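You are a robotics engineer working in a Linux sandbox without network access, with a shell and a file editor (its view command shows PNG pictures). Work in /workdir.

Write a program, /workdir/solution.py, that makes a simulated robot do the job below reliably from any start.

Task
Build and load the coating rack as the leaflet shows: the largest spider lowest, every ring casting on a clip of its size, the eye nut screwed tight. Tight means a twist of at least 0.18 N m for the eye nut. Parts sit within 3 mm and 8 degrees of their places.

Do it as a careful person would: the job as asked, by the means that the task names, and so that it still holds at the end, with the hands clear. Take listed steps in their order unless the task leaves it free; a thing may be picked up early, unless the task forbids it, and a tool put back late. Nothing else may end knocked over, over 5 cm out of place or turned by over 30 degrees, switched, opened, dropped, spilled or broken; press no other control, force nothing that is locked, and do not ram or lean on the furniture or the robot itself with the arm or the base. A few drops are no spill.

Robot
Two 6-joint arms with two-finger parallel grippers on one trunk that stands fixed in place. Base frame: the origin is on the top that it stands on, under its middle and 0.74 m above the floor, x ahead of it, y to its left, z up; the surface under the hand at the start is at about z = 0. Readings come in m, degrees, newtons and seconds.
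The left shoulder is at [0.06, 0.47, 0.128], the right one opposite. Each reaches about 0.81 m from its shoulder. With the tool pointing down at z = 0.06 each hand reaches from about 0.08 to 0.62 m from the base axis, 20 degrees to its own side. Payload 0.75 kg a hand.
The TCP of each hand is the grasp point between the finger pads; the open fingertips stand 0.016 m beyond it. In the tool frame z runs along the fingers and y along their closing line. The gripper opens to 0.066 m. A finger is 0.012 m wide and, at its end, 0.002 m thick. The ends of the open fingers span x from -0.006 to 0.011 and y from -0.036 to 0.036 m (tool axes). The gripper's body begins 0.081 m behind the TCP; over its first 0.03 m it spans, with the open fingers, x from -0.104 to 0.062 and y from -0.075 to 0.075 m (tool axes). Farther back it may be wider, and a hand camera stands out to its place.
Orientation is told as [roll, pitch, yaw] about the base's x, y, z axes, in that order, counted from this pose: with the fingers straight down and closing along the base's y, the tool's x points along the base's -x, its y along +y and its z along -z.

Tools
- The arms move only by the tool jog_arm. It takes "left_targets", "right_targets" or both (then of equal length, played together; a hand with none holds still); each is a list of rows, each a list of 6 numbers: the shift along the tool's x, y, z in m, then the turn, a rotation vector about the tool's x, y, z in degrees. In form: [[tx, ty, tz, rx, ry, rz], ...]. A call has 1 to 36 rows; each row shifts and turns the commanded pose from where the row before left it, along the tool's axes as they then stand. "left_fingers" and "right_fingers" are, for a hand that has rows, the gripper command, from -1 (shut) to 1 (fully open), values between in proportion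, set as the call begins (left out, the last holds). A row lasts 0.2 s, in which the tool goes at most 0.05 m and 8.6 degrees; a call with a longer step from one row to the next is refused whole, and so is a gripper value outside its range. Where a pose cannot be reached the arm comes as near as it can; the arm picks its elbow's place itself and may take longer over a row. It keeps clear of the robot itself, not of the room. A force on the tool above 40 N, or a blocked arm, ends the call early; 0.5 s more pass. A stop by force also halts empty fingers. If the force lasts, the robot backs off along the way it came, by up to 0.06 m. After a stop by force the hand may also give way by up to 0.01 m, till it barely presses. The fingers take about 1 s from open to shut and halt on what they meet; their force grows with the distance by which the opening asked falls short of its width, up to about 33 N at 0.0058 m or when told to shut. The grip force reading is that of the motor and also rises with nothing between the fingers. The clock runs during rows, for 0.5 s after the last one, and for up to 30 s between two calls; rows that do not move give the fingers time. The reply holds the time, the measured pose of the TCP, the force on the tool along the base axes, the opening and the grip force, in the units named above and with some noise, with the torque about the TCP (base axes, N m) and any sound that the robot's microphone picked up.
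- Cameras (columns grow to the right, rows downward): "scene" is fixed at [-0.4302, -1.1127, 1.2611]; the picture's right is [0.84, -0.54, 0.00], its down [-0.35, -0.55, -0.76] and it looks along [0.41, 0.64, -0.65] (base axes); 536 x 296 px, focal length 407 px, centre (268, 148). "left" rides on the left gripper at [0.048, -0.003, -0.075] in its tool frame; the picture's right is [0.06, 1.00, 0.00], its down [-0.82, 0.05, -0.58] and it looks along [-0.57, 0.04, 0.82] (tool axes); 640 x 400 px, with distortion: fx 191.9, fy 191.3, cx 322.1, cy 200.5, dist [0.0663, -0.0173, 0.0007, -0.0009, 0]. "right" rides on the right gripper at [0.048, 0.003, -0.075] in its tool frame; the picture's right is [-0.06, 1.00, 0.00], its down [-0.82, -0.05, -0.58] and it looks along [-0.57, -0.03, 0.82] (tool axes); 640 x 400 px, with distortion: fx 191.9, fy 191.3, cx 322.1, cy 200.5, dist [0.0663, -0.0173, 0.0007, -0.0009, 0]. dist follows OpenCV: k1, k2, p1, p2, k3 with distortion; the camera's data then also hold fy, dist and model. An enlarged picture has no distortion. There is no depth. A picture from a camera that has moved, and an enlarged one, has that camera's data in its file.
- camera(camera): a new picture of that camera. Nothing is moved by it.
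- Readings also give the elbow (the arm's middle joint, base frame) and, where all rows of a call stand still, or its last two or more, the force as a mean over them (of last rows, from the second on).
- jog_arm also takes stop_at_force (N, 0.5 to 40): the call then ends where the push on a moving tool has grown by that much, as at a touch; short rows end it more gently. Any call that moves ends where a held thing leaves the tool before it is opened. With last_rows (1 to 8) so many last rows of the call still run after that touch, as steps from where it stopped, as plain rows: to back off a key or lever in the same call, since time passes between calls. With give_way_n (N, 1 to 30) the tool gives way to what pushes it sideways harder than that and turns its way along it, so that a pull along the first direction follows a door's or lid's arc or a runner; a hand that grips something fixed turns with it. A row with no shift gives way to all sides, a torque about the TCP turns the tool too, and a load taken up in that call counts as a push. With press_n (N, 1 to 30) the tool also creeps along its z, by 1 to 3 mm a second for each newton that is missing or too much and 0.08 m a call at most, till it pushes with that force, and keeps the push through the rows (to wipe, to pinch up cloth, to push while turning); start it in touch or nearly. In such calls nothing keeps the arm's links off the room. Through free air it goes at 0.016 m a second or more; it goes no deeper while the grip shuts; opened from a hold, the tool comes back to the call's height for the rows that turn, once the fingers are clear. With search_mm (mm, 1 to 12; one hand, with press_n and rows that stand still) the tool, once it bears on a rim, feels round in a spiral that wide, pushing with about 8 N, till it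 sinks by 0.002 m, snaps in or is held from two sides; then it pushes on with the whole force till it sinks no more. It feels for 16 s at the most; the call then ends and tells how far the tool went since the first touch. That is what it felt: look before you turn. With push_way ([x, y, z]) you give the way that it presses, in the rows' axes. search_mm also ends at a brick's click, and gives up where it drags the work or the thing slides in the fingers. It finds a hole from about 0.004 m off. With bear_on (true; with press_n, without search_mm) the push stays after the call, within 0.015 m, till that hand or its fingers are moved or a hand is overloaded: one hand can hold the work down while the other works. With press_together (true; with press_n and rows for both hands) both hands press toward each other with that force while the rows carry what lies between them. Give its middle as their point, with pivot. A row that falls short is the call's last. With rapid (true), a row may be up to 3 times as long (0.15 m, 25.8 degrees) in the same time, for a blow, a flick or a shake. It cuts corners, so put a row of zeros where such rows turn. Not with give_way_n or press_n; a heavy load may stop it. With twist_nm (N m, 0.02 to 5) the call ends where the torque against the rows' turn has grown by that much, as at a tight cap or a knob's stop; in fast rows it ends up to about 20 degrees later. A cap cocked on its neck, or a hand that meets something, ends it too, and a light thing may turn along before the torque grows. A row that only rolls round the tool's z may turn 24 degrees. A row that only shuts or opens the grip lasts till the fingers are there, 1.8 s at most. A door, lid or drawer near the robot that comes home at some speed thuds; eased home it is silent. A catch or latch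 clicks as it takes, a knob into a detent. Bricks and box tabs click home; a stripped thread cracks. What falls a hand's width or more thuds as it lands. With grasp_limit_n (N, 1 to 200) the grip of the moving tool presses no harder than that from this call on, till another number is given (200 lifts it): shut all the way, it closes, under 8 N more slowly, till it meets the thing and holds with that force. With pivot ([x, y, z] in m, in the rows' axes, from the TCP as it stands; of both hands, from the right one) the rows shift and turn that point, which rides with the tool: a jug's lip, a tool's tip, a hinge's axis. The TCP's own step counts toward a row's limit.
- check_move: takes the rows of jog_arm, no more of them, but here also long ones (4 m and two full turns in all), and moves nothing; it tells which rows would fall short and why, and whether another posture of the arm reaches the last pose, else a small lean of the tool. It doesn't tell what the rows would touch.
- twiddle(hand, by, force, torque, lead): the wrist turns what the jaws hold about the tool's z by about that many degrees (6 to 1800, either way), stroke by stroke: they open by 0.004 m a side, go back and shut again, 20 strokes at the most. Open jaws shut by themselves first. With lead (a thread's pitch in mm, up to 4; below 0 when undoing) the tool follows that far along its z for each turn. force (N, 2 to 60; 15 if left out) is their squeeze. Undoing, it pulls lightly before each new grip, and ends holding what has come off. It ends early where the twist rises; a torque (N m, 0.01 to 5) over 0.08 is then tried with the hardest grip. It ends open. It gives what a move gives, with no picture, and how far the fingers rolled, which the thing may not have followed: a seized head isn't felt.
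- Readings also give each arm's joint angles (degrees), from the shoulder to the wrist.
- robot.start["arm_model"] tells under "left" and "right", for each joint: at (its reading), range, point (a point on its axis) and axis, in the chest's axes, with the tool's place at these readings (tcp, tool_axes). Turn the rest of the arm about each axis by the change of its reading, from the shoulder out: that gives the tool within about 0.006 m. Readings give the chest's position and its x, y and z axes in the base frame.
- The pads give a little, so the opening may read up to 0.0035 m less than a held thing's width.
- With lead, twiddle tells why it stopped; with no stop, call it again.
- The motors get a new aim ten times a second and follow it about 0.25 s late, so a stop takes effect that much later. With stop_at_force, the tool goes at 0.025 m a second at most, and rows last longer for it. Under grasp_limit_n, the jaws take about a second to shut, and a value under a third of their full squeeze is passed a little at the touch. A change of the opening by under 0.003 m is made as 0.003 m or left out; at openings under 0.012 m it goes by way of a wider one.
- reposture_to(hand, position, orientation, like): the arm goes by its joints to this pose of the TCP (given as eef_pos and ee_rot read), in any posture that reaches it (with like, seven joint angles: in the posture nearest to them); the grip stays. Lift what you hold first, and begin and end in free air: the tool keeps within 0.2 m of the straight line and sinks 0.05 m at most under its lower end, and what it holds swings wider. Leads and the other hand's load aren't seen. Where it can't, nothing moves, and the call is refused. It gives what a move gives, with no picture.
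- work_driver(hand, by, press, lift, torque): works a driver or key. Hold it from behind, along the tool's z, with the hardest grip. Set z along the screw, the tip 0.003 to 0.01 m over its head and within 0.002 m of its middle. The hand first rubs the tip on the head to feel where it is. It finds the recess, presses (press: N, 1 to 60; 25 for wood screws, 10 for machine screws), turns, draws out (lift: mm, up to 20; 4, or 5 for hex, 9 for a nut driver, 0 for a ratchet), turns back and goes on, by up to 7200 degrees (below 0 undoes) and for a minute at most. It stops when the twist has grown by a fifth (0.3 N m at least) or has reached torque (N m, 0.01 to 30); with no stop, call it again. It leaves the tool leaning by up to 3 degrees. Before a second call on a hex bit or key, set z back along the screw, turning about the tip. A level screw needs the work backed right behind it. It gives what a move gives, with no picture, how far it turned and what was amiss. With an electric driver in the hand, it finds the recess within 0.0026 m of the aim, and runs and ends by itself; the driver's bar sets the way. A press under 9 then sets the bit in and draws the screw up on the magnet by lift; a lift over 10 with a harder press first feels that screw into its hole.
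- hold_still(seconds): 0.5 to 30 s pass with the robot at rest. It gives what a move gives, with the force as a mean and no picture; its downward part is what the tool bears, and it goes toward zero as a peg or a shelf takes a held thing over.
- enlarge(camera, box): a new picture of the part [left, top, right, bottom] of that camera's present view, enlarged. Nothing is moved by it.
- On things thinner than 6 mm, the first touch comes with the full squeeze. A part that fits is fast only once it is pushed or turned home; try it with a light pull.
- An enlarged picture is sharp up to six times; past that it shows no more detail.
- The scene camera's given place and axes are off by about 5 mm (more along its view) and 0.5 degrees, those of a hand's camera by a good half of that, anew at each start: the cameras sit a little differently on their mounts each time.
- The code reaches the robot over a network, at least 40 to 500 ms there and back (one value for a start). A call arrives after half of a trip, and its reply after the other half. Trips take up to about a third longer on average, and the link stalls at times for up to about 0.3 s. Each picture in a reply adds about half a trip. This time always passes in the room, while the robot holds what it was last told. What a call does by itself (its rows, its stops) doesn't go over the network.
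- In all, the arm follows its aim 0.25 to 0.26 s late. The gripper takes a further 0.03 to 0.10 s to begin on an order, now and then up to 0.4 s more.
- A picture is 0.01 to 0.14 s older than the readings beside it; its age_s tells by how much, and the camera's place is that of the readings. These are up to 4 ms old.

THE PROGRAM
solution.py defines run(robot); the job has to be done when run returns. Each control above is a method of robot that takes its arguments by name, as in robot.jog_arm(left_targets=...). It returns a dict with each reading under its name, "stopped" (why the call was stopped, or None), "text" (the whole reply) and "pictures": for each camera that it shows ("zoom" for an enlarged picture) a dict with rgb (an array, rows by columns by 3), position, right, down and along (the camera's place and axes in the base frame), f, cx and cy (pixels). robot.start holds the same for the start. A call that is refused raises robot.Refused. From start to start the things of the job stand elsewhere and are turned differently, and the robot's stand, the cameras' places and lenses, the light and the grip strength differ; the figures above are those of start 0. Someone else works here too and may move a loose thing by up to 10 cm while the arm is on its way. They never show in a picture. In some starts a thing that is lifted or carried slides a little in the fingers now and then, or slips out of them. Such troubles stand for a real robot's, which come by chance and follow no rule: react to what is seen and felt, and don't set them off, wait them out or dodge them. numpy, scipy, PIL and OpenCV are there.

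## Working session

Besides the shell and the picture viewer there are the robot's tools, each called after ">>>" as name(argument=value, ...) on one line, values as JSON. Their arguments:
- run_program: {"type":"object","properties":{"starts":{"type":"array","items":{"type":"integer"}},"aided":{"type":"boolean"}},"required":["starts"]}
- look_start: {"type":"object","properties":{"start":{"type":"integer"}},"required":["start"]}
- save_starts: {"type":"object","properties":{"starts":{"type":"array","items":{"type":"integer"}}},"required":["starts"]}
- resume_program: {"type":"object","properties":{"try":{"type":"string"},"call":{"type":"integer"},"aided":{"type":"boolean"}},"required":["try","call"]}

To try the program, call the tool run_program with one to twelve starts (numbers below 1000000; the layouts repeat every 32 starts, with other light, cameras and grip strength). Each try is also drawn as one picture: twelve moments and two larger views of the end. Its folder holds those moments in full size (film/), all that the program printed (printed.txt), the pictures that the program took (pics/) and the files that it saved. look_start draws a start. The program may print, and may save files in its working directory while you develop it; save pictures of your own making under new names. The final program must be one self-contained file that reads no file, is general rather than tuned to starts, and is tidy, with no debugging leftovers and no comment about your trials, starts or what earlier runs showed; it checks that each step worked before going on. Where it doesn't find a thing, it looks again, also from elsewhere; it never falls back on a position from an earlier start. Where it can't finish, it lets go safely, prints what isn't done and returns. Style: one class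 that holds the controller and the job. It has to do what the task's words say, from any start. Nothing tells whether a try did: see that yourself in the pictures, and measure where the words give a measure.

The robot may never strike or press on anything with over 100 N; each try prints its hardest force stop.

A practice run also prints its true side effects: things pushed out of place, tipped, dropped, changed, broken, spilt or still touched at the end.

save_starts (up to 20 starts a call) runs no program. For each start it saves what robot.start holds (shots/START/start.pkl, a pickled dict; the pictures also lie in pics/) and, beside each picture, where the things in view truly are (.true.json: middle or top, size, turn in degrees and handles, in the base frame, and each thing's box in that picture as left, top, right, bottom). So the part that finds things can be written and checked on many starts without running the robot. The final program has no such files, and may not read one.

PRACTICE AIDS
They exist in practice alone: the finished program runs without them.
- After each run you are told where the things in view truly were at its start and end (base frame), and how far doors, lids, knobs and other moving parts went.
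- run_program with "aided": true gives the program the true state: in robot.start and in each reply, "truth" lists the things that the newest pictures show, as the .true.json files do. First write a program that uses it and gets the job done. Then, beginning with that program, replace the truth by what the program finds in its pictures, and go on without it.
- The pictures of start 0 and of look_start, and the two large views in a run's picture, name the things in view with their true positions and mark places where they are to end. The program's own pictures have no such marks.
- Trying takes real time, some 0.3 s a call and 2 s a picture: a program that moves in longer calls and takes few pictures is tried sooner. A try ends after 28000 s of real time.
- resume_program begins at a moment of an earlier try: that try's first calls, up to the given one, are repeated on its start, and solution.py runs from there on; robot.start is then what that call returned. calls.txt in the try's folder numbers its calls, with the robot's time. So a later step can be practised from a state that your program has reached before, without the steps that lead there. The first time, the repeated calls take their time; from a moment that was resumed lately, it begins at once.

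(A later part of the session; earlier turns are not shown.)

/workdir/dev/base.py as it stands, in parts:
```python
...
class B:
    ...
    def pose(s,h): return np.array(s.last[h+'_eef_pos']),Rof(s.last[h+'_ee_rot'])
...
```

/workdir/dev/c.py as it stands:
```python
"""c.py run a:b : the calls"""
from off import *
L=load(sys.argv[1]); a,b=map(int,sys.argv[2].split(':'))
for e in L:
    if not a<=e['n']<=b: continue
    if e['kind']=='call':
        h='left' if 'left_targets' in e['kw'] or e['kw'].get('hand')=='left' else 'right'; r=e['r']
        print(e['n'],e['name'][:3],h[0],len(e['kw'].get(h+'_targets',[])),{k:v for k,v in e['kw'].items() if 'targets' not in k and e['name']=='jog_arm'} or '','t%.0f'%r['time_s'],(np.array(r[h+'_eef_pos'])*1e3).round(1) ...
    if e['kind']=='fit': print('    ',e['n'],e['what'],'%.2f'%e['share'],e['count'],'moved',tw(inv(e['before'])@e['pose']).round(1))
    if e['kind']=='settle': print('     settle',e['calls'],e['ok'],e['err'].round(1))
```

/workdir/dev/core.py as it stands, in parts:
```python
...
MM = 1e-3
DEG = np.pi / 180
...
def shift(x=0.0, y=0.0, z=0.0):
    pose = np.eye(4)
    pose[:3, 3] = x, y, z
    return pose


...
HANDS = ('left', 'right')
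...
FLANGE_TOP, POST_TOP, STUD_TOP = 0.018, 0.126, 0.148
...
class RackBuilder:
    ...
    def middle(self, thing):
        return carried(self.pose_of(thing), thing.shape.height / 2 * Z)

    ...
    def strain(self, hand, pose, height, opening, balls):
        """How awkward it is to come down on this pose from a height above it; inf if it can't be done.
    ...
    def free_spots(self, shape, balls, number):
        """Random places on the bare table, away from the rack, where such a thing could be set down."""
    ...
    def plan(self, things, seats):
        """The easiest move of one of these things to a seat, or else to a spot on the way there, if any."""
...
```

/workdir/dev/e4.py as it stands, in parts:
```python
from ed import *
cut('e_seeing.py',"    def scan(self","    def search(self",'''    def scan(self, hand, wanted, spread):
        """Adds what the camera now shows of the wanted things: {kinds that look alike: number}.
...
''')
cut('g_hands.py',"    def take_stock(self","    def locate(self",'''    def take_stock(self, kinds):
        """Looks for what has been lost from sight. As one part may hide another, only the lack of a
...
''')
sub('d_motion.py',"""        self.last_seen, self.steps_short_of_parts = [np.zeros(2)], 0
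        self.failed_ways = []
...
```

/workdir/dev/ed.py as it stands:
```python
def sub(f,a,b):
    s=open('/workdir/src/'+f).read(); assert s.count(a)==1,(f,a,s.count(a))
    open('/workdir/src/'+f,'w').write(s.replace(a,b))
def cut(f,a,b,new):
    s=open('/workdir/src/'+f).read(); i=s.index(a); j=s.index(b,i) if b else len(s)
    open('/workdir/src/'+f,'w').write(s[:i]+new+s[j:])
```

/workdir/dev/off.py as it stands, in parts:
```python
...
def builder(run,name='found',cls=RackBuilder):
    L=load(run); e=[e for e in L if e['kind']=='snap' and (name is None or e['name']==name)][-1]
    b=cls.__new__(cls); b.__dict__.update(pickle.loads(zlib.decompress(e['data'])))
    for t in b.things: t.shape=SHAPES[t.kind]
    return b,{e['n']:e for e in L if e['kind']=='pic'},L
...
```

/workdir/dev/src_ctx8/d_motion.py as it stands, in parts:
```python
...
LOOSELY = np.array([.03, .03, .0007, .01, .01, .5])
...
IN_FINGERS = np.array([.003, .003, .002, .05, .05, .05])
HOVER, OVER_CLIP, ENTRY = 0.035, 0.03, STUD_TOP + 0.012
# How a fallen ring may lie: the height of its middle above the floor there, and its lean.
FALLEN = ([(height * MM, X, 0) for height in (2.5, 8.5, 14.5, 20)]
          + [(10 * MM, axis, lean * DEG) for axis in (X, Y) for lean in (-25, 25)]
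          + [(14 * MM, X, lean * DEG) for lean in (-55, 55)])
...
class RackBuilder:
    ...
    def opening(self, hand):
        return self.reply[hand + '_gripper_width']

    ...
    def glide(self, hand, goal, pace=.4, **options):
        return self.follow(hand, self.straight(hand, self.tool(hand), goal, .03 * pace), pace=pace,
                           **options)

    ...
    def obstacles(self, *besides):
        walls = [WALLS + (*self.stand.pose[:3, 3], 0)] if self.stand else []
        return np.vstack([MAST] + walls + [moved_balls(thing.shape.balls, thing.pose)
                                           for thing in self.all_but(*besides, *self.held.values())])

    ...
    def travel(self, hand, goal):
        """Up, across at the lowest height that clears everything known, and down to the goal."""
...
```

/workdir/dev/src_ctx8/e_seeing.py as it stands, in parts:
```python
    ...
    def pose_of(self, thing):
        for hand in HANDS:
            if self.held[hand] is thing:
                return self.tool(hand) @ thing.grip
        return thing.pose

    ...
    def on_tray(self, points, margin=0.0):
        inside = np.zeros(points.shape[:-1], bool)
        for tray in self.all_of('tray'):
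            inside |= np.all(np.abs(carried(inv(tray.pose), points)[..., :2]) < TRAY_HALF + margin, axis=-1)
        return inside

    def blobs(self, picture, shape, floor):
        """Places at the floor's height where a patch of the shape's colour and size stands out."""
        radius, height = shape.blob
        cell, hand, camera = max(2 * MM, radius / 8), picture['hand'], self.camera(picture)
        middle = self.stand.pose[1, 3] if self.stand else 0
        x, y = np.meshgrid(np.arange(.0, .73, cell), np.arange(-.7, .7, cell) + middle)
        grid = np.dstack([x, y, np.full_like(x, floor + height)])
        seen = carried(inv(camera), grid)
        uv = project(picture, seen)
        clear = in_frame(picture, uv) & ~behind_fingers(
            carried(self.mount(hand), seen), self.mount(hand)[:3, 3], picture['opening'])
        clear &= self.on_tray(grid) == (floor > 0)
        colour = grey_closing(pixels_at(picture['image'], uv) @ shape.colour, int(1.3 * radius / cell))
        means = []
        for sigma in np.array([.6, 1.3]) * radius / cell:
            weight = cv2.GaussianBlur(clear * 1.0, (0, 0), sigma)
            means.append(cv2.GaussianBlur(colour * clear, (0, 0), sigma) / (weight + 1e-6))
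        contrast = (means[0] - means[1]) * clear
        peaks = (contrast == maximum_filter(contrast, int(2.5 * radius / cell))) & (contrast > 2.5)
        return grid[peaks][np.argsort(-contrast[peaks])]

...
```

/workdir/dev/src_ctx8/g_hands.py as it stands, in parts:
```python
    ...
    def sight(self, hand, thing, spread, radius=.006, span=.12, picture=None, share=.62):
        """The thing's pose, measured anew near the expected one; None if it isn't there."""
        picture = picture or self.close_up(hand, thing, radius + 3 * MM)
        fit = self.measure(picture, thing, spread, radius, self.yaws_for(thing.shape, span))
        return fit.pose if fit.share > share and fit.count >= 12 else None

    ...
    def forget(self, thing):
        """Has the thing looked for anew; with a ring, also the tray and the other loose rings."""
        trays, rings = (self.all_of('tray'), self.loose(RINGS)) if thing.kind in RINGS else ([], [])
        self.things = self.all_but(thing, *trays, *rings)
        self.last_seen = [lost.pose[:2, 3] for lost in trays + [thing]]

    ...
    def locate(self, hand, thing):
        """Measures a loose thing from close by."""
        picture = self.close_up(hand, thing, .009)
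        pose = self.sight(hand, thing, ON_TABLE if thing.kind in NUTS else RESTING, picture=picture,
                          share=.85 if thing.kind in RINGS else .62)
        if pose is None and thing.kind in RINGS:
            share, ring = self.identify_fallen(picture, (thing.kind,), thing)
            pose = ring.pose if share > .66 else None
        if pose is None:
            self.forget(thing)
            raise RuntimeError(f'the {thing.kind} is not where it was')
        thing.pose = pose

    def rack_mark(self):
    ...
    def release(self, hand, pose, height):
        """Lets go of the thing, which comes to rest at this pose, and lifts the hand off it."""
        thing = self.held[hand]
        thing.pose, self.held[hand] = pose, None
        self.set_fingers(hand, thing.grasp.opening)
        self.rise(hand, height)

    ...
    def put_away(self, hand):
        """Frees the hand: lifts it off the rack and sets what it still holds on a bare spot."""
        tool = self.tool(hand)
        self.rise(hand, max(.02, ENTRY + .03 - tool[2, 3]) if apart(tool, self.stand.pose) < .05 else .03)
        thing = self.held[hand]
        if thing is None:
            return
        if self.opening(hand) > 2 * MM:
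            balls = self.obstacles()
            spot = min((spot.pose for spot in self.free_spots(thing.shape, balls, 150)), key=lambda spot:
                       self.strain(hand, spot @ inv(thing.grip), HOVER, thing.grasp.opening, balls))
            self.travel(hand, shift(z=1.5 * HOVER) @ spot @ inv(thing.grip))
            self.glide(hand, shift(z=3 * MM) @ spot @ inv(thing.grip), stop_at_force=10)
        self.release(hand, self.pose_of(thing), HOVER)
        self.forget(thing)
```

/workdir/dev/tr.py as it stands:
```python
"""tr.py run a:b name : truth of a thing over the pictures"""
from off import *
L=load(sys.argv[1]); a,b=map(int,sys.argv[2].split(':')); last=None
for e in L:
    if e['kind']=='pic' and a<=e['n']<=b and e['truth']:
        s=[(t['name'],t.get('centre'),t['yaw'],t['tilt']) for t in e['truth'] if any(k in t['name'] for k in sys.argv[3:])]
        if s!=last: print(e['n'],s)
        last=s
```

```bash
cd /workdir/dev; python3 c.py 041_start32 765:800 | cut -c1-200; python3 - <<'P'
from off import *
for r in ('041_start38',):
    b=builder(r,'found')[0]; print(b.stand.pose[:3,3], [ (b.errors[h][:6]/DEG) for h in HANDS])
P
```

```text
765 jog l 1  t1500 [181.9 -31.2  49.3] [-0.7, -5.5, -138.3] F [-0.8, -0.9, 1.2] T [0.06, -0.01, -0.03] w 0.0357 0.1 
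     766 nut 0.85 39 moved [-0.5  0.  -0.  -0.  -0.   6.4]
767 jog l 8  t1503 [184.2 -30.4  26.9] [-0.5, -5.2, -132.3] F [-0.1, -0.8, 1.1] T [0.07, 0.02, 0.02] w 0.0357 0.0 
     settle 0 True [ 0.5  0.5  0.3  0.2  0.2 -0. ]
     768 nut 0.81 38 moved [-0.2 -0.3 -0.  -0.  -0.   2.6]
769 jog l 5  t1504 [182.5 -30.1  14.7] [-0.3, -5.3, -129.8] F [0.2, -0.7, 0.4] T [0.05, 0.01, 0.0] w 0.0357 0.1 
770 rep l 0  t1505 [182.8 -29.8  14.6] [-0.3, -5.3, -129.7] F [-0.4, 0.0, -0.6] T [-0.05, 0.01, 0.0] w 0.0357 0.1 
771 rep l 0  t1506 [184.  -30.4  15.9] [-0.1, -5.3, -129.8] F [0.5, -2.0, -1.3] T [0.06, -0.01, -0.01] w 0.0357 0.0 
772 rep l 0  t1507 [184.4 -30.6  16.3] [0.1, -5.6, -129.7] F [0.2, -2.5, 0.5] T [0.07, -0.01, 0.03] w 0.0357 0.1 
773 rep l 0  t1508 [183.2 -30.2  16. ] [-0.1, -5.5, -129.8] F [-0.2, 1.3, 1.0] T [-0.03, -0.03, -0.05] w 0.0357 0.0 
     settle 4 True [-0.2 -0.1 -0.8 -0.1 -0.1 -0.1]
774 jog l 2 {'left_fingers': -1.0} t1509 [183.5 -29.5  14.3] [-0.4, -5.3, -129.8] F [-2.0, 3.3, 0.5] T [-0.08, -0.05, -0.02] w 0.0205 26.5 
775 jog l 7  t1511 [183.9 -28.7  47.9] [-0.4, -5.0, -129.6] F [-0.3, 0.3, -2.7] T [-0.06, 0.01, -0.02] w 0.0205 27.2 
776 jog l 31  t1518 [316.3 162.6 175.4] [2.5, -5.9, -60.7] F [0.5, 0.6, 0.0] T [0.06, 0.05, -0.01] w 0.0205 26.8 
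     777 small spider 0.78 62 moved [ 0.2  0.4 -0.8  0.1 -0.1 -0.2]
778 jog l 5  t1520 [316.2 162.8 167.5] [2.6, -6.2, -61.1] F [2.9, -1.9, -0.1] T [0.07, 0.02, 0.02] w 0.0205 27.3 
779 rep l 0  t1520 [316.4 163.2 168.9] [2.3, -6.4, -60.9] F [1.6, -1.0, -1.3] T [0.09, 0.05, -0.03] w 0.0205 27.0 
780 rep l 0  t1521 [316.1 162.9 167.5] [2.4, -6.2, -61.0] F [-0.7, 2.1, -0.9] T [0.0, -0.01, -0.01] w 0.0205 27.6 
781 rep l 0  t1522 [315.6 162.5 168.5] [2.7, -6.1, -61.3] F [1.3, -0.4, -0.9] T [0.07, 0.03, 0.0] w 0.0205 26.7 
782 rep l 0  t1523 [315.9 162.4 169.1] [2.7, -6.3, -61.1] F [1.4, -1.1, -1.0] T [0.0, -0.03, -0.03] w 0.0205 26.9 
     settle 4 True [-0.1 -0.4 -0.5 -0.2  0.   0.1]
783 jog l 5  t1524 [315.8 162.4 164.5] [2.5, -7.1, -61.2] F [-4.1, 3.5, 13.4] T [0.09, 0.05, -0.02] w 0.0205 27.1 
784 jog l 6  t1526 [317.9 159.9 164.7] [2.6, -7.4, -57.1] F [-3.9, 5.0, 9.9] T [0.07, 0.14, -0.02] w 0.0205 27.5 
785 jog l 8  t1528 [317.4 159.5 164.5] [2.2, -7.3, -65.1] F [-0.9, -2.1, 12.3] T [0.04, 0.06, 0.02] w 0.0205 26.8 
786 jog l 9  t1531 [316.8 162.3 164.6] [2.7, -7.8, -57.0] F [1.4, -4.0, 5.7] T [0.02, 0.08, 0.02] w 0.0205 26.8 
787 jog l 8  t1533 [316.1 161.3 164.8] [2.5, -7.0, -64.9] F [-2.4, 2.5, 9.0] T [-0.02, -0.05, 0.02] w 0.0205 27.0 
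788 jog l 6  t1535 [317.  161.1 164.4] [2.8, -7.2, -61.4] F [-0.1, -0.3, 14.0] T [0.06, 0.08, -0.02] w 0.0205 27.6 
789 jog l 7  t1537 [316.7 161.3 186.3] [2.7, -7.0, -61.3] F [-0.8, -0.2, -2.8] T [-0.09, -0.03, -0.03] w 0.0205 26.6 
790 jog l 27  t1543 [168.5  30.6  66.4] [-0.6, -5.2, -133.8] F [0.2, -0.7, 1.5] T [0.08, -0.03, -0.01] w 0.0205 27.2 
791 jog l 9 {'stop_at_force': 10} t1546 [168.2  30.5  17.6] [-0.8, -5.2, -134.1] F [0.7, -0.8, 0.9] T [0.08, 0.01, 0.02] w 0.0205 27.1 
792 jog l 2 {'left_fingers': 0.09090909090909105} t1548 [166.8  30.3  16.2] [-0.8, -5.6, -134.0] F [-0.4, -1.0, 1.4] T [0.06, 0.02, -0.01] w 0.0354 0.0 
793 jog l 7  t1550 [167.1  30.5  49.6] [-1.0, -5.3, -133.8] F [0.1, 0.3, -1.7] T [-0.06, -0.01, 0.01] w 0.0354 0.1 
794 jog l 26  t1555 [213.1  95.7 312.6] [-8.7, 7.3, -1.3] F [-0.7, 1.7, -1.4] T [-0.06, 0.01, 0.04] w 0.0354 0.1 
795 jog l 2 {'left_fingers': 1.0} t1557 [213.5  95.8 312.9] [-8.7, 7.1, -1.2] F [0.6, 0.4, -0.1] T [-0.02, 0.0, 0.0] w 0.0655 0.0 
     796 nut 0.12 3 moved [-8.5 17.9  0.  -0.   0.  90. ]
     796 lying nut 0.19 6 moved [  20.9    9.5   42.8   -0.  -104.7   23.2]
     796 nut 0.32 12 moved [-4.9 -8.2  0.   0.   0.   0.4]
     796 lying nut 0.21 12 moved [ -6.1   7.8  34.9  -0.  169.7 -37.5]
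     796 nut 0.32 16 moved [-1.1 -2.2  0.  -0.  -0.  94.5]
     796 lying nut 0.09 5 moved [ 1.5 -0.4 -1.7  0.  26.5 -5.9]
     796 nut 0.24 11 moved [-8.5  6.3 -0.  -0.  -0.  39.3]
     796 lying nut 0.29 16 moved [-16.6   7.9  35.8  -0.  138.2 -30.6]
     796 nut 0.51 22 moved [ 0.9 -0.1  0.  -0.  -0.  42.2]
     796 lying nut 0.25 14 moved [ 12.4   1.8   8.2  -0.  -61.1  13.5]
     796 nut 0.27 7 moved [  8.2  -1.2   0.    0.    0.  -90. ]
     796 lying nut 0.16 5 moved [-12.    1.9   8.7   0.   -0.9   0.2]
797 jog l 15  t1561 [286.7 284.2 323.2] [3.6, 0.2, 1.7] F [1.2, -1.6, 0.7] T [-0.05, 0.0, 0.0] w 0.0655 0.0 
     798 nut 0.25 12 moved [  8.   -3.    0.   -0.    0.  -83.2]
     798 lying nut 0.12 6 moved [ -0.5  10.8  48.5  -0.  153.8 -34.1]
     798 nut 0.39 7 moved [ 11.2   7.3   0.   -0.   -0.  -24. ]
     798 lying nut 0.22 6 moved [ 40.8   2.8  12.6  -0.  -75.1  16.7]
     798 nut 0.28 13 moved [-5.1  4.7  0.  -0.   0.   4.3]
     798 lying nut 0.29 12 moved [  15.1   10.3   46.6    0.  -116.8   25.9]
     798 nut 0.20 9 moved [-12.3   1.3   0.    0.    0.   46.3]
     798 lying nut 0.25 6 moved [ 27.9   2.6  11.7   0.  -47.3  10.5]
     798 nut 0.33 15 moved [  7.8  -1.4  -0.   -0.    0.  -85.9]
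     798 lying nut 0.24 8 moved [-16.5   2.2  10.    0.   18.9  -4.2]
     798 nut 0.00 0 moved [  9.  -3.   0.   0.   0. -54.]
     798 lying nut 0.00 0 moved [ 12.5   4.1  18.5   0.  -69.2  15.3]
799 jog l 12  t1565 [233.8 147.2 314.6] [3.7, 10.2, 1.6] F [-1.0, 2.1, -2.3] T [-0.03, -0.03, 0.02] w 0.0655 0.1 
     800 nut 0.44 19 moved [ 1.5  1.  -0.  -0.  -0.  45.1]
     800 lying nut 0.21 12 moved [ 11.3   1.    4.5  -0.  -53.2  11.8]
     800 nut 0.29 13 moved [ 7.2 -8.4 -0.   0.   0.   7.6]
     800 lying nut 0.16 9 moved [-11.1   8.7  39.4  -0.  125.9 -27.9]
     800 nut 0.16 7 moved [ 1.6 -0.1  0.  -0.   0.  54. ]
     800 lying nut 0.18 10 moved [ 28.9   2.4  11.   -0.  -66.2  14.7]
     800 nut 0.33 12 moved [-12.2  -6.1   0.    0.   -0.    9.5]
     800 lying nut 0.29 16 moved [ -7.4   7.5  33.8  -0.  164.  -36.4]
     800 nut 0.15 7 moved [ 12.4   2.3   0.   -0.    0.  -18. ]
     800 lying nut 0.16 8 moved [-35.2   5.   22.5   0.   81.5 -18.1]
     800 nut 0.19 4 moved [14.4 19.3 -0.  -0.   0.  78. ]
     800 lying nut 0.10 2 moved [-31.9   2.4  10.9   0.   77.7 -17.2]
[ 0.3  -0.04  0.  ] [array([ 2.29, -0.19,  0.3 , -5.33,  0.91,  5.58]), array([ 2.7 , -0.31,  0.24, -3.61, -0.04,  0.15])]
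```

```bash
cd /workdir/dev; python3 c.py 041_start34 640:690 | cut -c1-200; python3 tr.py 041_start34 600:720 nut
```

```text
640 jog r 5  t1202 [301.9 -33.6 148.1] [2.0, 30.2, -176.1] F [0.7, 0.4, 1.1] T [-0.06, 0.03, -0.02] w 0.025 33.0 
641 jog r 2 {'right_fingers': 0.24242424242424243} t1203 [301.9 -33.7 147.7] [2.1, 30.2, -176.0] F [-0.8, -0.6, 0.5] T [0.04, -0.01, 0.01] w 0.0411 0.1 
642 jog r 7  t1205 [300.6 -34.5 180.3] [1.9, 29.9, -176.4] F [0.7, -0.5, -1.7] T [0.08, -0.05, 0.05] w 0.0411 0.1 
     643 collar 1.00 48 moved [ 0.  -0.2 -0.2  0.1 -0.  -0. ]
644 jog r 2 {'right_fingers': 0.5272727272727271} t1218 [300.  -34.4 185.4] [1.5, 29.8, -176.7] F [0.1, -0.4, -0.6] T [0.07, 0.0, 0.05] w 0.0499 0.2 
645 jog r 36  t1226 [ 545.6 -412.4  198.1] [-4.6, 13.7, 34.4] F [-1.7, -0.8, 0.2] T [-0.02, -0.03, -0.05] w 0.0499 0.1 
646 jog r 21  t1230 [ 506.9 -532.4   50. ] [-2.9, 35.2, -3.3] F [1.0, -0.7, 0.6] T [0.02, 0.07, 0.0] w 0.0499 0.0 
     647 lying nut 1.00 56 moved [ 0.7  0.2  1.1 -0.  -1.2  0.3]
648 jog r 7  t1233 [ 507.8 -531.9   26.9] [-2.8, 35.2, -3.6] F [1.1, 0.2, 1.0] T [0.0, 0.1, -0.03] w 0.0499 0.0 
     settle 0 True [ 0.3  0.9 -1.1  0.2 -0.3 -0.3]
     649 lying nut 0.98 55 moved [ 0.1  0.  -0.  -0.   0.2 -0.1]
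650 jog r 6  t1234 [ 508.6 -532.2   19.6] [-2.1, 34.8, -2.6] F [1.9, -0.4, 8.1] T [0.3, -0.14, -0.01] w 0.0499 0.2 
651 rep r 0  t1235 [ 508.4 -532.1   19.5] [-2.1, 34.8, -2.6] F [-3.0, -0.4, 8.6] T [0.36, -0.25, -0.04] w 0.0499 0.1 
652 rep r 0  t1236 [ 508.5 -532.2   19.4] [-2.0, 35.0, -2.5] F [-4.5, -0.3, 9.4] T [0.39, -0.26, -0.03] w 0.0499 0.0 
653 rep r 0  t1237 [ 508.6 -532.2   19.3] [-1.9, 34.9, -2.3] F [0.2, 0.8, 13.1] T [0.58, -0.33, -0.05] w 0.0499 0.0 
     settle 3 False [ 2.1  0.4 -5.2 -0.1 -0.6 -1.1]
654 jog r 8  t1239 [ 509.1 -531.8   53. ] [-2.0, 34.4, -2.6] F [-0.4, 0.3, -2.1] T [0.03, -0.07, 0.01] w 0.0499 0.0 
655 jog r 2 {'right_fingers': 0.5272727272727271} t1252 [ 510.3 -531.6   56.7] [-2.1, 33.9, -2.6] F [0.9, -0.7, -1.3] T [0.0, -0.04, 0.02] w 0.0499 0.0 
656 jog r 8  t1254 [ 507.7 -531.6   49. ] [-2.7, 35.1, -4.0] F [0.8, 0.3, 0.8] T [-0.03, 0.04, 0.01] w 0.0499 0.1 
     657 lying nut 1.00 56 moved [-0.2  0.  -0.1 -0.  -0.1  0. ]
658 jog r 6  t1256 [ 507.2 -532.5   25.3] [-3.0, 35.3, -3.9] F [0.5, -0.6, 1.1] T [0.03, 0.07, -0.01] w 0.0499 0.1 
     settle 0 True [-0.3  0.2  0.6  0.1 -0.1  0.1]
     659 lying nut 1.00 56 moved [-0.1  0.   0.  -0.  -0.2  0. ]
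660 jog r 5  t1257 [ 507.7 -532.5   19.2] [-1.9, 35.0, -3.2] F [-0.1, 0.6, 9.7] T [0.31, -0.21, 0.02] w 0.0499 0.1 
661 rep r 0  t1258 [ 507.7 -532.5   19.1] [-1.8, 35.0, -3.1] F [-4.6, -0.2, 9.2] T [0.44, -0.29, 0.03] w 0.0502 0.5 
662 rep r 0  t1259 [ 507.9 -532.6   19.2] [-2.1, 35.0, -3.0] F [-2.7, 0.0, 14.0] T [0.55, -0.35, -0.08] w 0.0499 0.1 
     settle 2 False [ 2.5  0.5 -4.7 -0.2 -0.4 -0.8]
663 jog r 7  t1261 [ 508.7 -532.2   51. ] [-2.3, 34.6, -3.3] F [1.0, -0.2, -1.1] T [-0.05, -0.07, 0.02] w 0.0499 0.1 
664 jog r 2 {'right_fingers': 0.5272727272727271} t1273 [ 509.8 -532.4   54.8] [-2.3, 34.1, -3.4] F [2.1, -0.8, -0.3] T [-0.02, -0.03, -0.01] w 0.0499 0.0 
665 jog r 16  t1276 [ 501.2 -530.4   51.9] [-3.0, -4.5, -1.3] F [0.4, -0.9, 1.6] T [0.01, 0.06, 0.02] w 0.0499 0.1 
     666 lying nut 0.91 51 moved [-0.   0.2  0.7 -0.1  0.5 -0.1]
667 jog r 6  t1278 [ 502.3 -530.1   29.2] [-2.7, -4.4, -0.7] F [1.0, 0.6, 0.9] T [-0.02, 0.06, 0.06] w 0.0499 0.0 
668 rep r 0  t1279 [ 501.  -530.3   28.9] [-2.7, -4.2, -0.6] F [2.5, -0.1, -1.2] T [0.01, -0.05, -0.02] w 0.0499 0.0 
     settle 1 True [ 0.7  0.6  1.8 -0.1  0.3  0.1]
     669 lying nut 0.82 46 moved [ 0.2  0.2  0.7 -0.1 -0.5  0.1]
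670 jog r 6  t1281 [ 502.5 -531.9   17.5] [-3.1, -4.4, -1.1] F [0.6, -0.1, 5.3] T [-0.09, 0.14, -0.03] w 0.0499 0.1 
671 rep r 0  t1282 [ 502.2 -531.3   18.5] [-2.7, -4.5, -1.3] F [3.6, 0.4, -1.4] T [-0.03, -0.01, 0.0] w 0.0499 0.1 
672 rep r 0  t1283 [ 502.8 -529.8   20.1] [-2.7, -4.7, -0.8] F [1.4, -0.5, -1.7] T [0.03, -0.05, -0.03] w 0.0499 0.1 
673 rep r 0  t1283 [ 502.2 -531.    17.5] [-2.9, -4.6, -0.8] F [0.1, 0.7, 2.0] T [0.01, 0.04, 0.0] w 0.0499 0.1 
674 rep r 0  t1284 [ 501.1 -530.8   17.7] [-2.8, -4.3, -1.0] F [0.2, -0.6, -1.4] T [-0.05, -0.09, 0.03] w 0.0499 0.0 
675 rep r 0  t1285 [ 501.9 -529.9   19.4] [-2.7, -4.6, -1.0] F [0.1, 0.5, -1.7] T [-0.05, 0.02, 0.01] w 0.0499 0.0 
676 rep r 0  t1286 [ 502.4 -530.8   18.5] [-2.8, -4.5, -0.9] F [-2.1, 1.0, 0.1] T [0.03, 0.03, -0.02] w 0.0499 0.0 
     settle 6 True [-0.1 -0.   0.3  0.   0.1 -0. ]
677 jog r 5  t1287 [ 502.7 -531.4   17.4] [-2.8, -4.7, -1.3] F [-4.0, 0.2, 12.8] T [-0.31, 0.27, -0.12] w 0.0499 0.0 
678 jog r 2 {'right_fingers': -1.0} t1289 [ 501.9 -538.6   17.5] [-2.9, -4.8, -1.5] F [-2.3, -1.4, 8.7] T [-0.2, 0.17, -0.03] w 0.0351 32.9 
679 jog r 8  t1291 [ 501.1 -538.9   51.4] [-3.0, -4.6, -1.9] F [0.9, -0.3, -2.4] T [0.01, -0.08, 0.01] w 0.0351 32.8 
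680 jog r 26  t1297 [ 377.9 -246.    50.5] [1.7, -6.7, -83.1] F [0.7, 0.1, 0.1] T [-0.07, 0.0, -0.03] w 0.0351 32.9 
681 jog r 7  t1298 [ 377.9 -245.    22.8] [1.4, -6.6, -83.0] F [0.1, 0.1, 0.8] T [-0.08, 0.05, -0.02] w 0.0351 33.5 
682 rep r 0  t1299 [ 376.7 -245.7   23.8] [1.2, -6.7, -83.0] F [0.9, 1.9, -1.9] T [0.02, -0.09, 0.05] w 0.0351 33.1 
     settle 1 True [-0.4 -0.6  1.4  0.3 -0.2  0.3]
683 jog r 5  t1301 [ 377.4 -245.1   16.6] [1.1, -6.6, -82.7] F [1.1, 0.5, 3.0] T [-0.06, 0.04, 0.0] w 0.0351 33.0 
684 jog r 2 {'right_fingers': 0.5272727272727271} t1302 [ 372.5 -245.5   16.7] [0.4, -6.9, -82.2] F [-9.6, -3.5, 14.8] T [0.02, -0.2, -0.01] w 0.0484 0.0 
685 jog r 7  t1304 [ 372.1 -244.8   52.3] [0.2, -6.9, -82.2] F [-1.2, 0.0, -1.6] T [0.0, -0.05, 0.05] w 0.0499 0.1 
686 jog r 2 {'right_fingers': 0.5272727272727271} t1318 [ 374.1 -244.4   55.5] [0.8, -6.8, -82.2] F [0.7, 0.9, -0.1] T [0.01, 0.03, -0.01] w 0.0499 0.0 
687 jog r 36  t1326 [ 366.7 -247.2   60.7] [3.1, -39.8, 92.7] F [2.6, 0.9, -1.2] T [-0.05, 0.01, 0.1] w 0.0499 0.0 
688 jog r 6  t1328 [ 366.8 -248.2   43.9] [-1.8, -41.2, 99.3] F [1.2, 0.5, -0.1] T [-0.03, 0.01, 0.0] w 0.0499 0.0 
     689 lying nut 0.96 54 moved [ 1.3 -1.3 -6.   0.  -3.6  0.8]
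690 jog r 6  t1330 [ 365.8 -242.    22.1] [-2.3, -41.3, 96.2] F [1.5, 0.2, 1.5] T [0.0, 0.02, 0.07] w 0.0499 0.0 
     settle 0 True [ 1.1 -1.   0.7  0.   0.2 -0.4]
600 []
```

```bash
cd /workdir/dev; python3 - <<'P'
from off import *
import glob,os
for r in sorted(glob.glob('/workdir/runs/04[01]_*')+glob.glob('/workdir/runs/03[68]_*')):
    r=os.path.basename(r)
    try: b,P,L=builder(r,'found')
    except Exception as e: print(r,e); continue
    tr=[t for n in sorted(P) if n<130 for t in (P[n]['truth'] or []) if 'ring' in t['name']]
    T=np.array([t['centre'] for t in tr]); 
    R=[t for t in b.things if 'ring' in t.kind]
    d=np.array([ (b.middle(t) if 0 else t.pose[:3,3])[:2]-T[np.argmin(norm(T[:,:2]-t.pose[:2,3],axis=1)),:2] for t in R]) if len(T) else np.zeros((1,2))
    S=[t for t in b.things if 'spider' in t.kind]
    ts=np.array([t['centre'] for n in sorted(P) if n<130 for t in (P[n]['truth'] or []) if 'spider' in t['name']])
    ds=np.array([t.pose[:2,3]-ts[np.argmin(norm(ts[:,:2]-t.pose[:2,3],axis=1)),:2] for t in S])
    print(r,'stand',(b.stand.pose[:2,3]*1e3).round(1),'j1',[round(b.errors[h][0]/DEG,2) for h in HANDS],'rings',(np.median(d,0)*1e3).round(1),'spiders',(np.median(ds,0)*1e3).round(1))
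P
```

```text
036_start14 stand [304.8 -36.7] j1 [np.float64(-0.15), np.float64(1.08)] rings [-8.   1.2] spiders [-1.9  2.5]
036_start15 stand [309.3  11.5] j1 [np.float64(-0.4), np.float64(-0.18)] rings [-1.5 -0.2] spiders [-0.9  1.8]
036_start16 stand [312.3 157.1] j1 [np.float64(-0.83), np.float64(-0.42)] rings [ 1.1 -4.3] spiders [-0.5 -3.7]
036_start17 stand [309.  151.4] j1 [np.float64(2.19), np.float64(0.37)] rings [ 9.8 -9.4] spiders [ -6.6 -10. ]
036_start18 stand [302.8  61.4] j1 [np.float64(-1.13), np.float64(3.01)] rings [-12.4   0.6] spiders [-1.3 -0.1]
036_start19 stand [307.3 154.6] j1 [np.float64(1.77), np.float64(0.24)] rings [ 5.1 -7.3] spiders [-4.2 -5.5]
036_start20 stand [308.7  12.2] j1 [np.float64(-0.08), np.float64(-1.53)] rings [-3.1  1.2] spiders [-2.5  2.1]
036_start21 stand [311.3 166.7] j1 [np.float64(0.8), np.float64(0.98)] rings [-2.   3.9] spiders [5.5 6. ]
036_start22 stand [309.2   6.7] j1 [np.float64(-1.11), np.float64(-1.15)] rings [-2.5 -4.1] spiders [-4.4 -3. ]
036_start9 stand [308.5  60.4] j1 [np.float64(0.16), np.float64(-0.17)] rings [-2.7 -0.9] spiders [-2.   0.1]
038_start24 stand [309.8 -40.9] j1 [np.float64(0.9), np.float64(-0.17)] rings [-0.4 -1.5] spiders [-1.6 -1.3]
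038_start25 stand [307.6  62.4] j1 [np.float64(-1.41), np.float64(-1.64)] rings [-7.9  0.7] spiders [-2.4  1.5]
038_start26 stand [308.1  57.6] j1 [np.float64(0.05), np.float64(0.14)] rings [-1.3 -3.5] spiders [-2.9 -2.6]
038_start27 stand [ 313.4 -144.5] j1 [np.float64(-1.03), np.float64(0.04)] rings [ 5.  -4.8] spiders [ 1.8 -5.3]
040_start11 stand [312.   11.1] j1 [np.float64(-0.99), np.float64(-0.66)] rings [-1.1  0.2] spiders [1.7 0.9]
040_start13 stand [ 302.6 -139.1] j1 [np.float64(1.91), np.float64(-0.99)] rings [-2.3  1.1] spiders [-10.6   1. ]
040_start14 stand [303.6 -35.9] j1 [np.float64(-0.06), np.float64(1.25)] rings [-8.3  1.8] spiders [-2.4  3.1]
040_start17 stand [308.9 152.7] j1 [np.float64(2.08), np.float64(0.46)] rings [ 9.4 -8.3] spiders [-3.5 -7.5]
040_start20 stand [308.4  12.8] j1 [np.float64(-0.09), np.float64(-1.49)] rings [-3.5  1.4] spiders [-1.8  2.4]
040_start24 stand [308.8 -40.6] j1 [np.float64(0.99), np.float64(-0.06)] rings [-1.  -1.3] spiders [-2.2 -0.8]
040_start25 stand [305.7  63.5] j1 [np.float64(-1.31), np.float64(-1.43)] rings [-9.7  0.6] spiders [-3.4  2.8]
040_start27 stand [ 314.  -144.1] j1 [np.float64(-1.09), np.float64(0.05)] rings [ 5.5 -4.8] spiders [ 1.8 -4.3]
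041_start32 stand [313.9 154.5] j1 [np.float64(-0.53), np.float64(1.65)] rings [ 6.4 -6.5] spiders [ 1.2 -7.2]
041_start33 stand [315.4  60.9] j1 [np.float64(-0.59), np.float64(-0.34)] rings [ 4.7 -2.2] spiders [6.5 0.6]
041_start34 stand [314.6 -40.4] j1 [np.float64(-0.43), np.float64(-1.96)] rings [ 4.5 -1.6] spiders [ 0.5 -0.3]
041_start35 stand [305.6  60.6] j1 [np.float64(0.33), np.float64(-0.14)] rings [-4.5 -1.7] spiders [-3.   0.6]
041_start36 stand [ 312.7 -139.2] j1 [np.float64(-0.97), np.float64(-0.52)] rings [ 1.6 -1.2] spiders [3.8 0.8]
041_start37 stand [314.5 -39.7] j1 [np.float64(-1.67), np.float64(-1.95)] rings [ 1.3 -1.8] spiders [1.8 0.4]
041_start38 stand [297.1 -37. ] j1 [np.float64(2.29), np.float64(2.7)] rings [-8.4  2.2] spiders [-5.7  2.7]
041_start39 stand [ 312. -145.] j1 [np.float64(-1.92), np.float64(-2.22)] rings [ 2.4 -6.4] spiders [-6.5 -4.5]
```

```bash
cd /workdir/dev; python3 - <<'P'
from ed import *
sub('g_hands.py','''        if pose is None:
            self.forget(thing)
            raise RuntimeError(f'the {thing.kind} is not where it was')
        thing.pose = pose
''','''        if pose is not None:
            thing.pose = pose
            return
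        nearby = self.sight(hand, thing, LOOSELY, .03, .3, share=.8)
        if nearby is None or any(way.thing is thing for way in self.failed_ways[-1:]):
            self.forget(thing)
        else:
            thing.pose = nearby
        raise RuntimeError(f'the {thing.kind} is not where it was')
''')
sub('g_hands.py','"""Measures a loose thing from close by."""','"""Measures a loose thing from close by. If it lies elsewhere, the move needs a new plan."""')
sub('g_hands.py','''        if thing is None:
            return
        if self.opening(hand) > 2 * MM:
            balls = self.obstacles()
            spot = min((spot.pose for spot in self.free_spots(thing.shape, balls, 150)), key=lambda spot:
                       self.strain(hand, spot @ inv(thing.grip), HOVER, thing.grasp.opening, balls))
            self.travel(hand, shift(z=1.5 * HOVER) @ spot @ inv(thing.grip))
            self.glide(hand, shift(z=3 * MM) @ spot @ inv(thing.grip), stop_at_force=10)
        self.release(hand, self.pose_of(thing), HOVER)
        self.forget(thing)
''','''        if thing is None:
            return
        if self.opening(hand) < 2 * MM:
            self.release(hand, self.pose_of(thing), HOVER)
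            self.forget(thing)
            return
        balls = self.obstacles()
        spot = min((spot.pose for spot in self.free_spots(thing.shape, balls, 150)), key=lambda spot:
                   self.strain(hand, spot @ inv(thing.grip), HOVER, thing.grasp.opening, balls))
        self.travel(hand, shift(z=1.5 * HOVER) @ spot @ inv(thing.grip))
        self.glide(hand, shift(z=3 * MM) @ spot @ inv(thing.grip), stop_at_force=10)
        self.release(hand, spot, HOVER)
''')
sub('e_seeing.py','''        clear &= self.on_tray(grid) == (floor > 0)
''','''        clear &= (self.on_tray(grid) == (floor > 0)) & (norm(seen, axis=2) < CLEAR_SIGHT)
''')
sub('d_motion.py','''HOVER, OVER_CLIP, ENTRY = 0.035, 0.03, STUD_TOP + 0.012
''','''HOVER, OVER_CLIP, ENTRY = 0.035, 0.03, STUD_TOP + 0.012
# Farther from the camera than this, a thing's place is too unsure.
CLEAR_SIGHT = 0.62
''')
P
grep -n "failed_ways" ../src/*.py
```

```text
../src/d_motion.py:57:        self.last_seen, self.failed_ways = [], []
../src/f_plan.py:47:            return sum(1.5 * np.exp(-norm(way.grasp.pose - grasp.pose) ** 2 / .3) for way in self.failed_ways
../src/g_hands.py:60:        if nearby is None or any(way.thing is thing for way in self.failed_ways[-1:]):
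../src/i_job.py:9:        self.failed_ways = []
../src/i_job.py:27:                self.failed_ways.append(way)
```

```bash
cd /workdir/dev; python3 - <<'P'
from ed import *
sub('g_hands.py','''        if nearby is None or any(way.thing is thing for way in self.failed_ways[-1:]):
''','''        if nearby is None:
''')
P
cd ..; dev/build.sh dev/full.py
```

```text
(no output)
```

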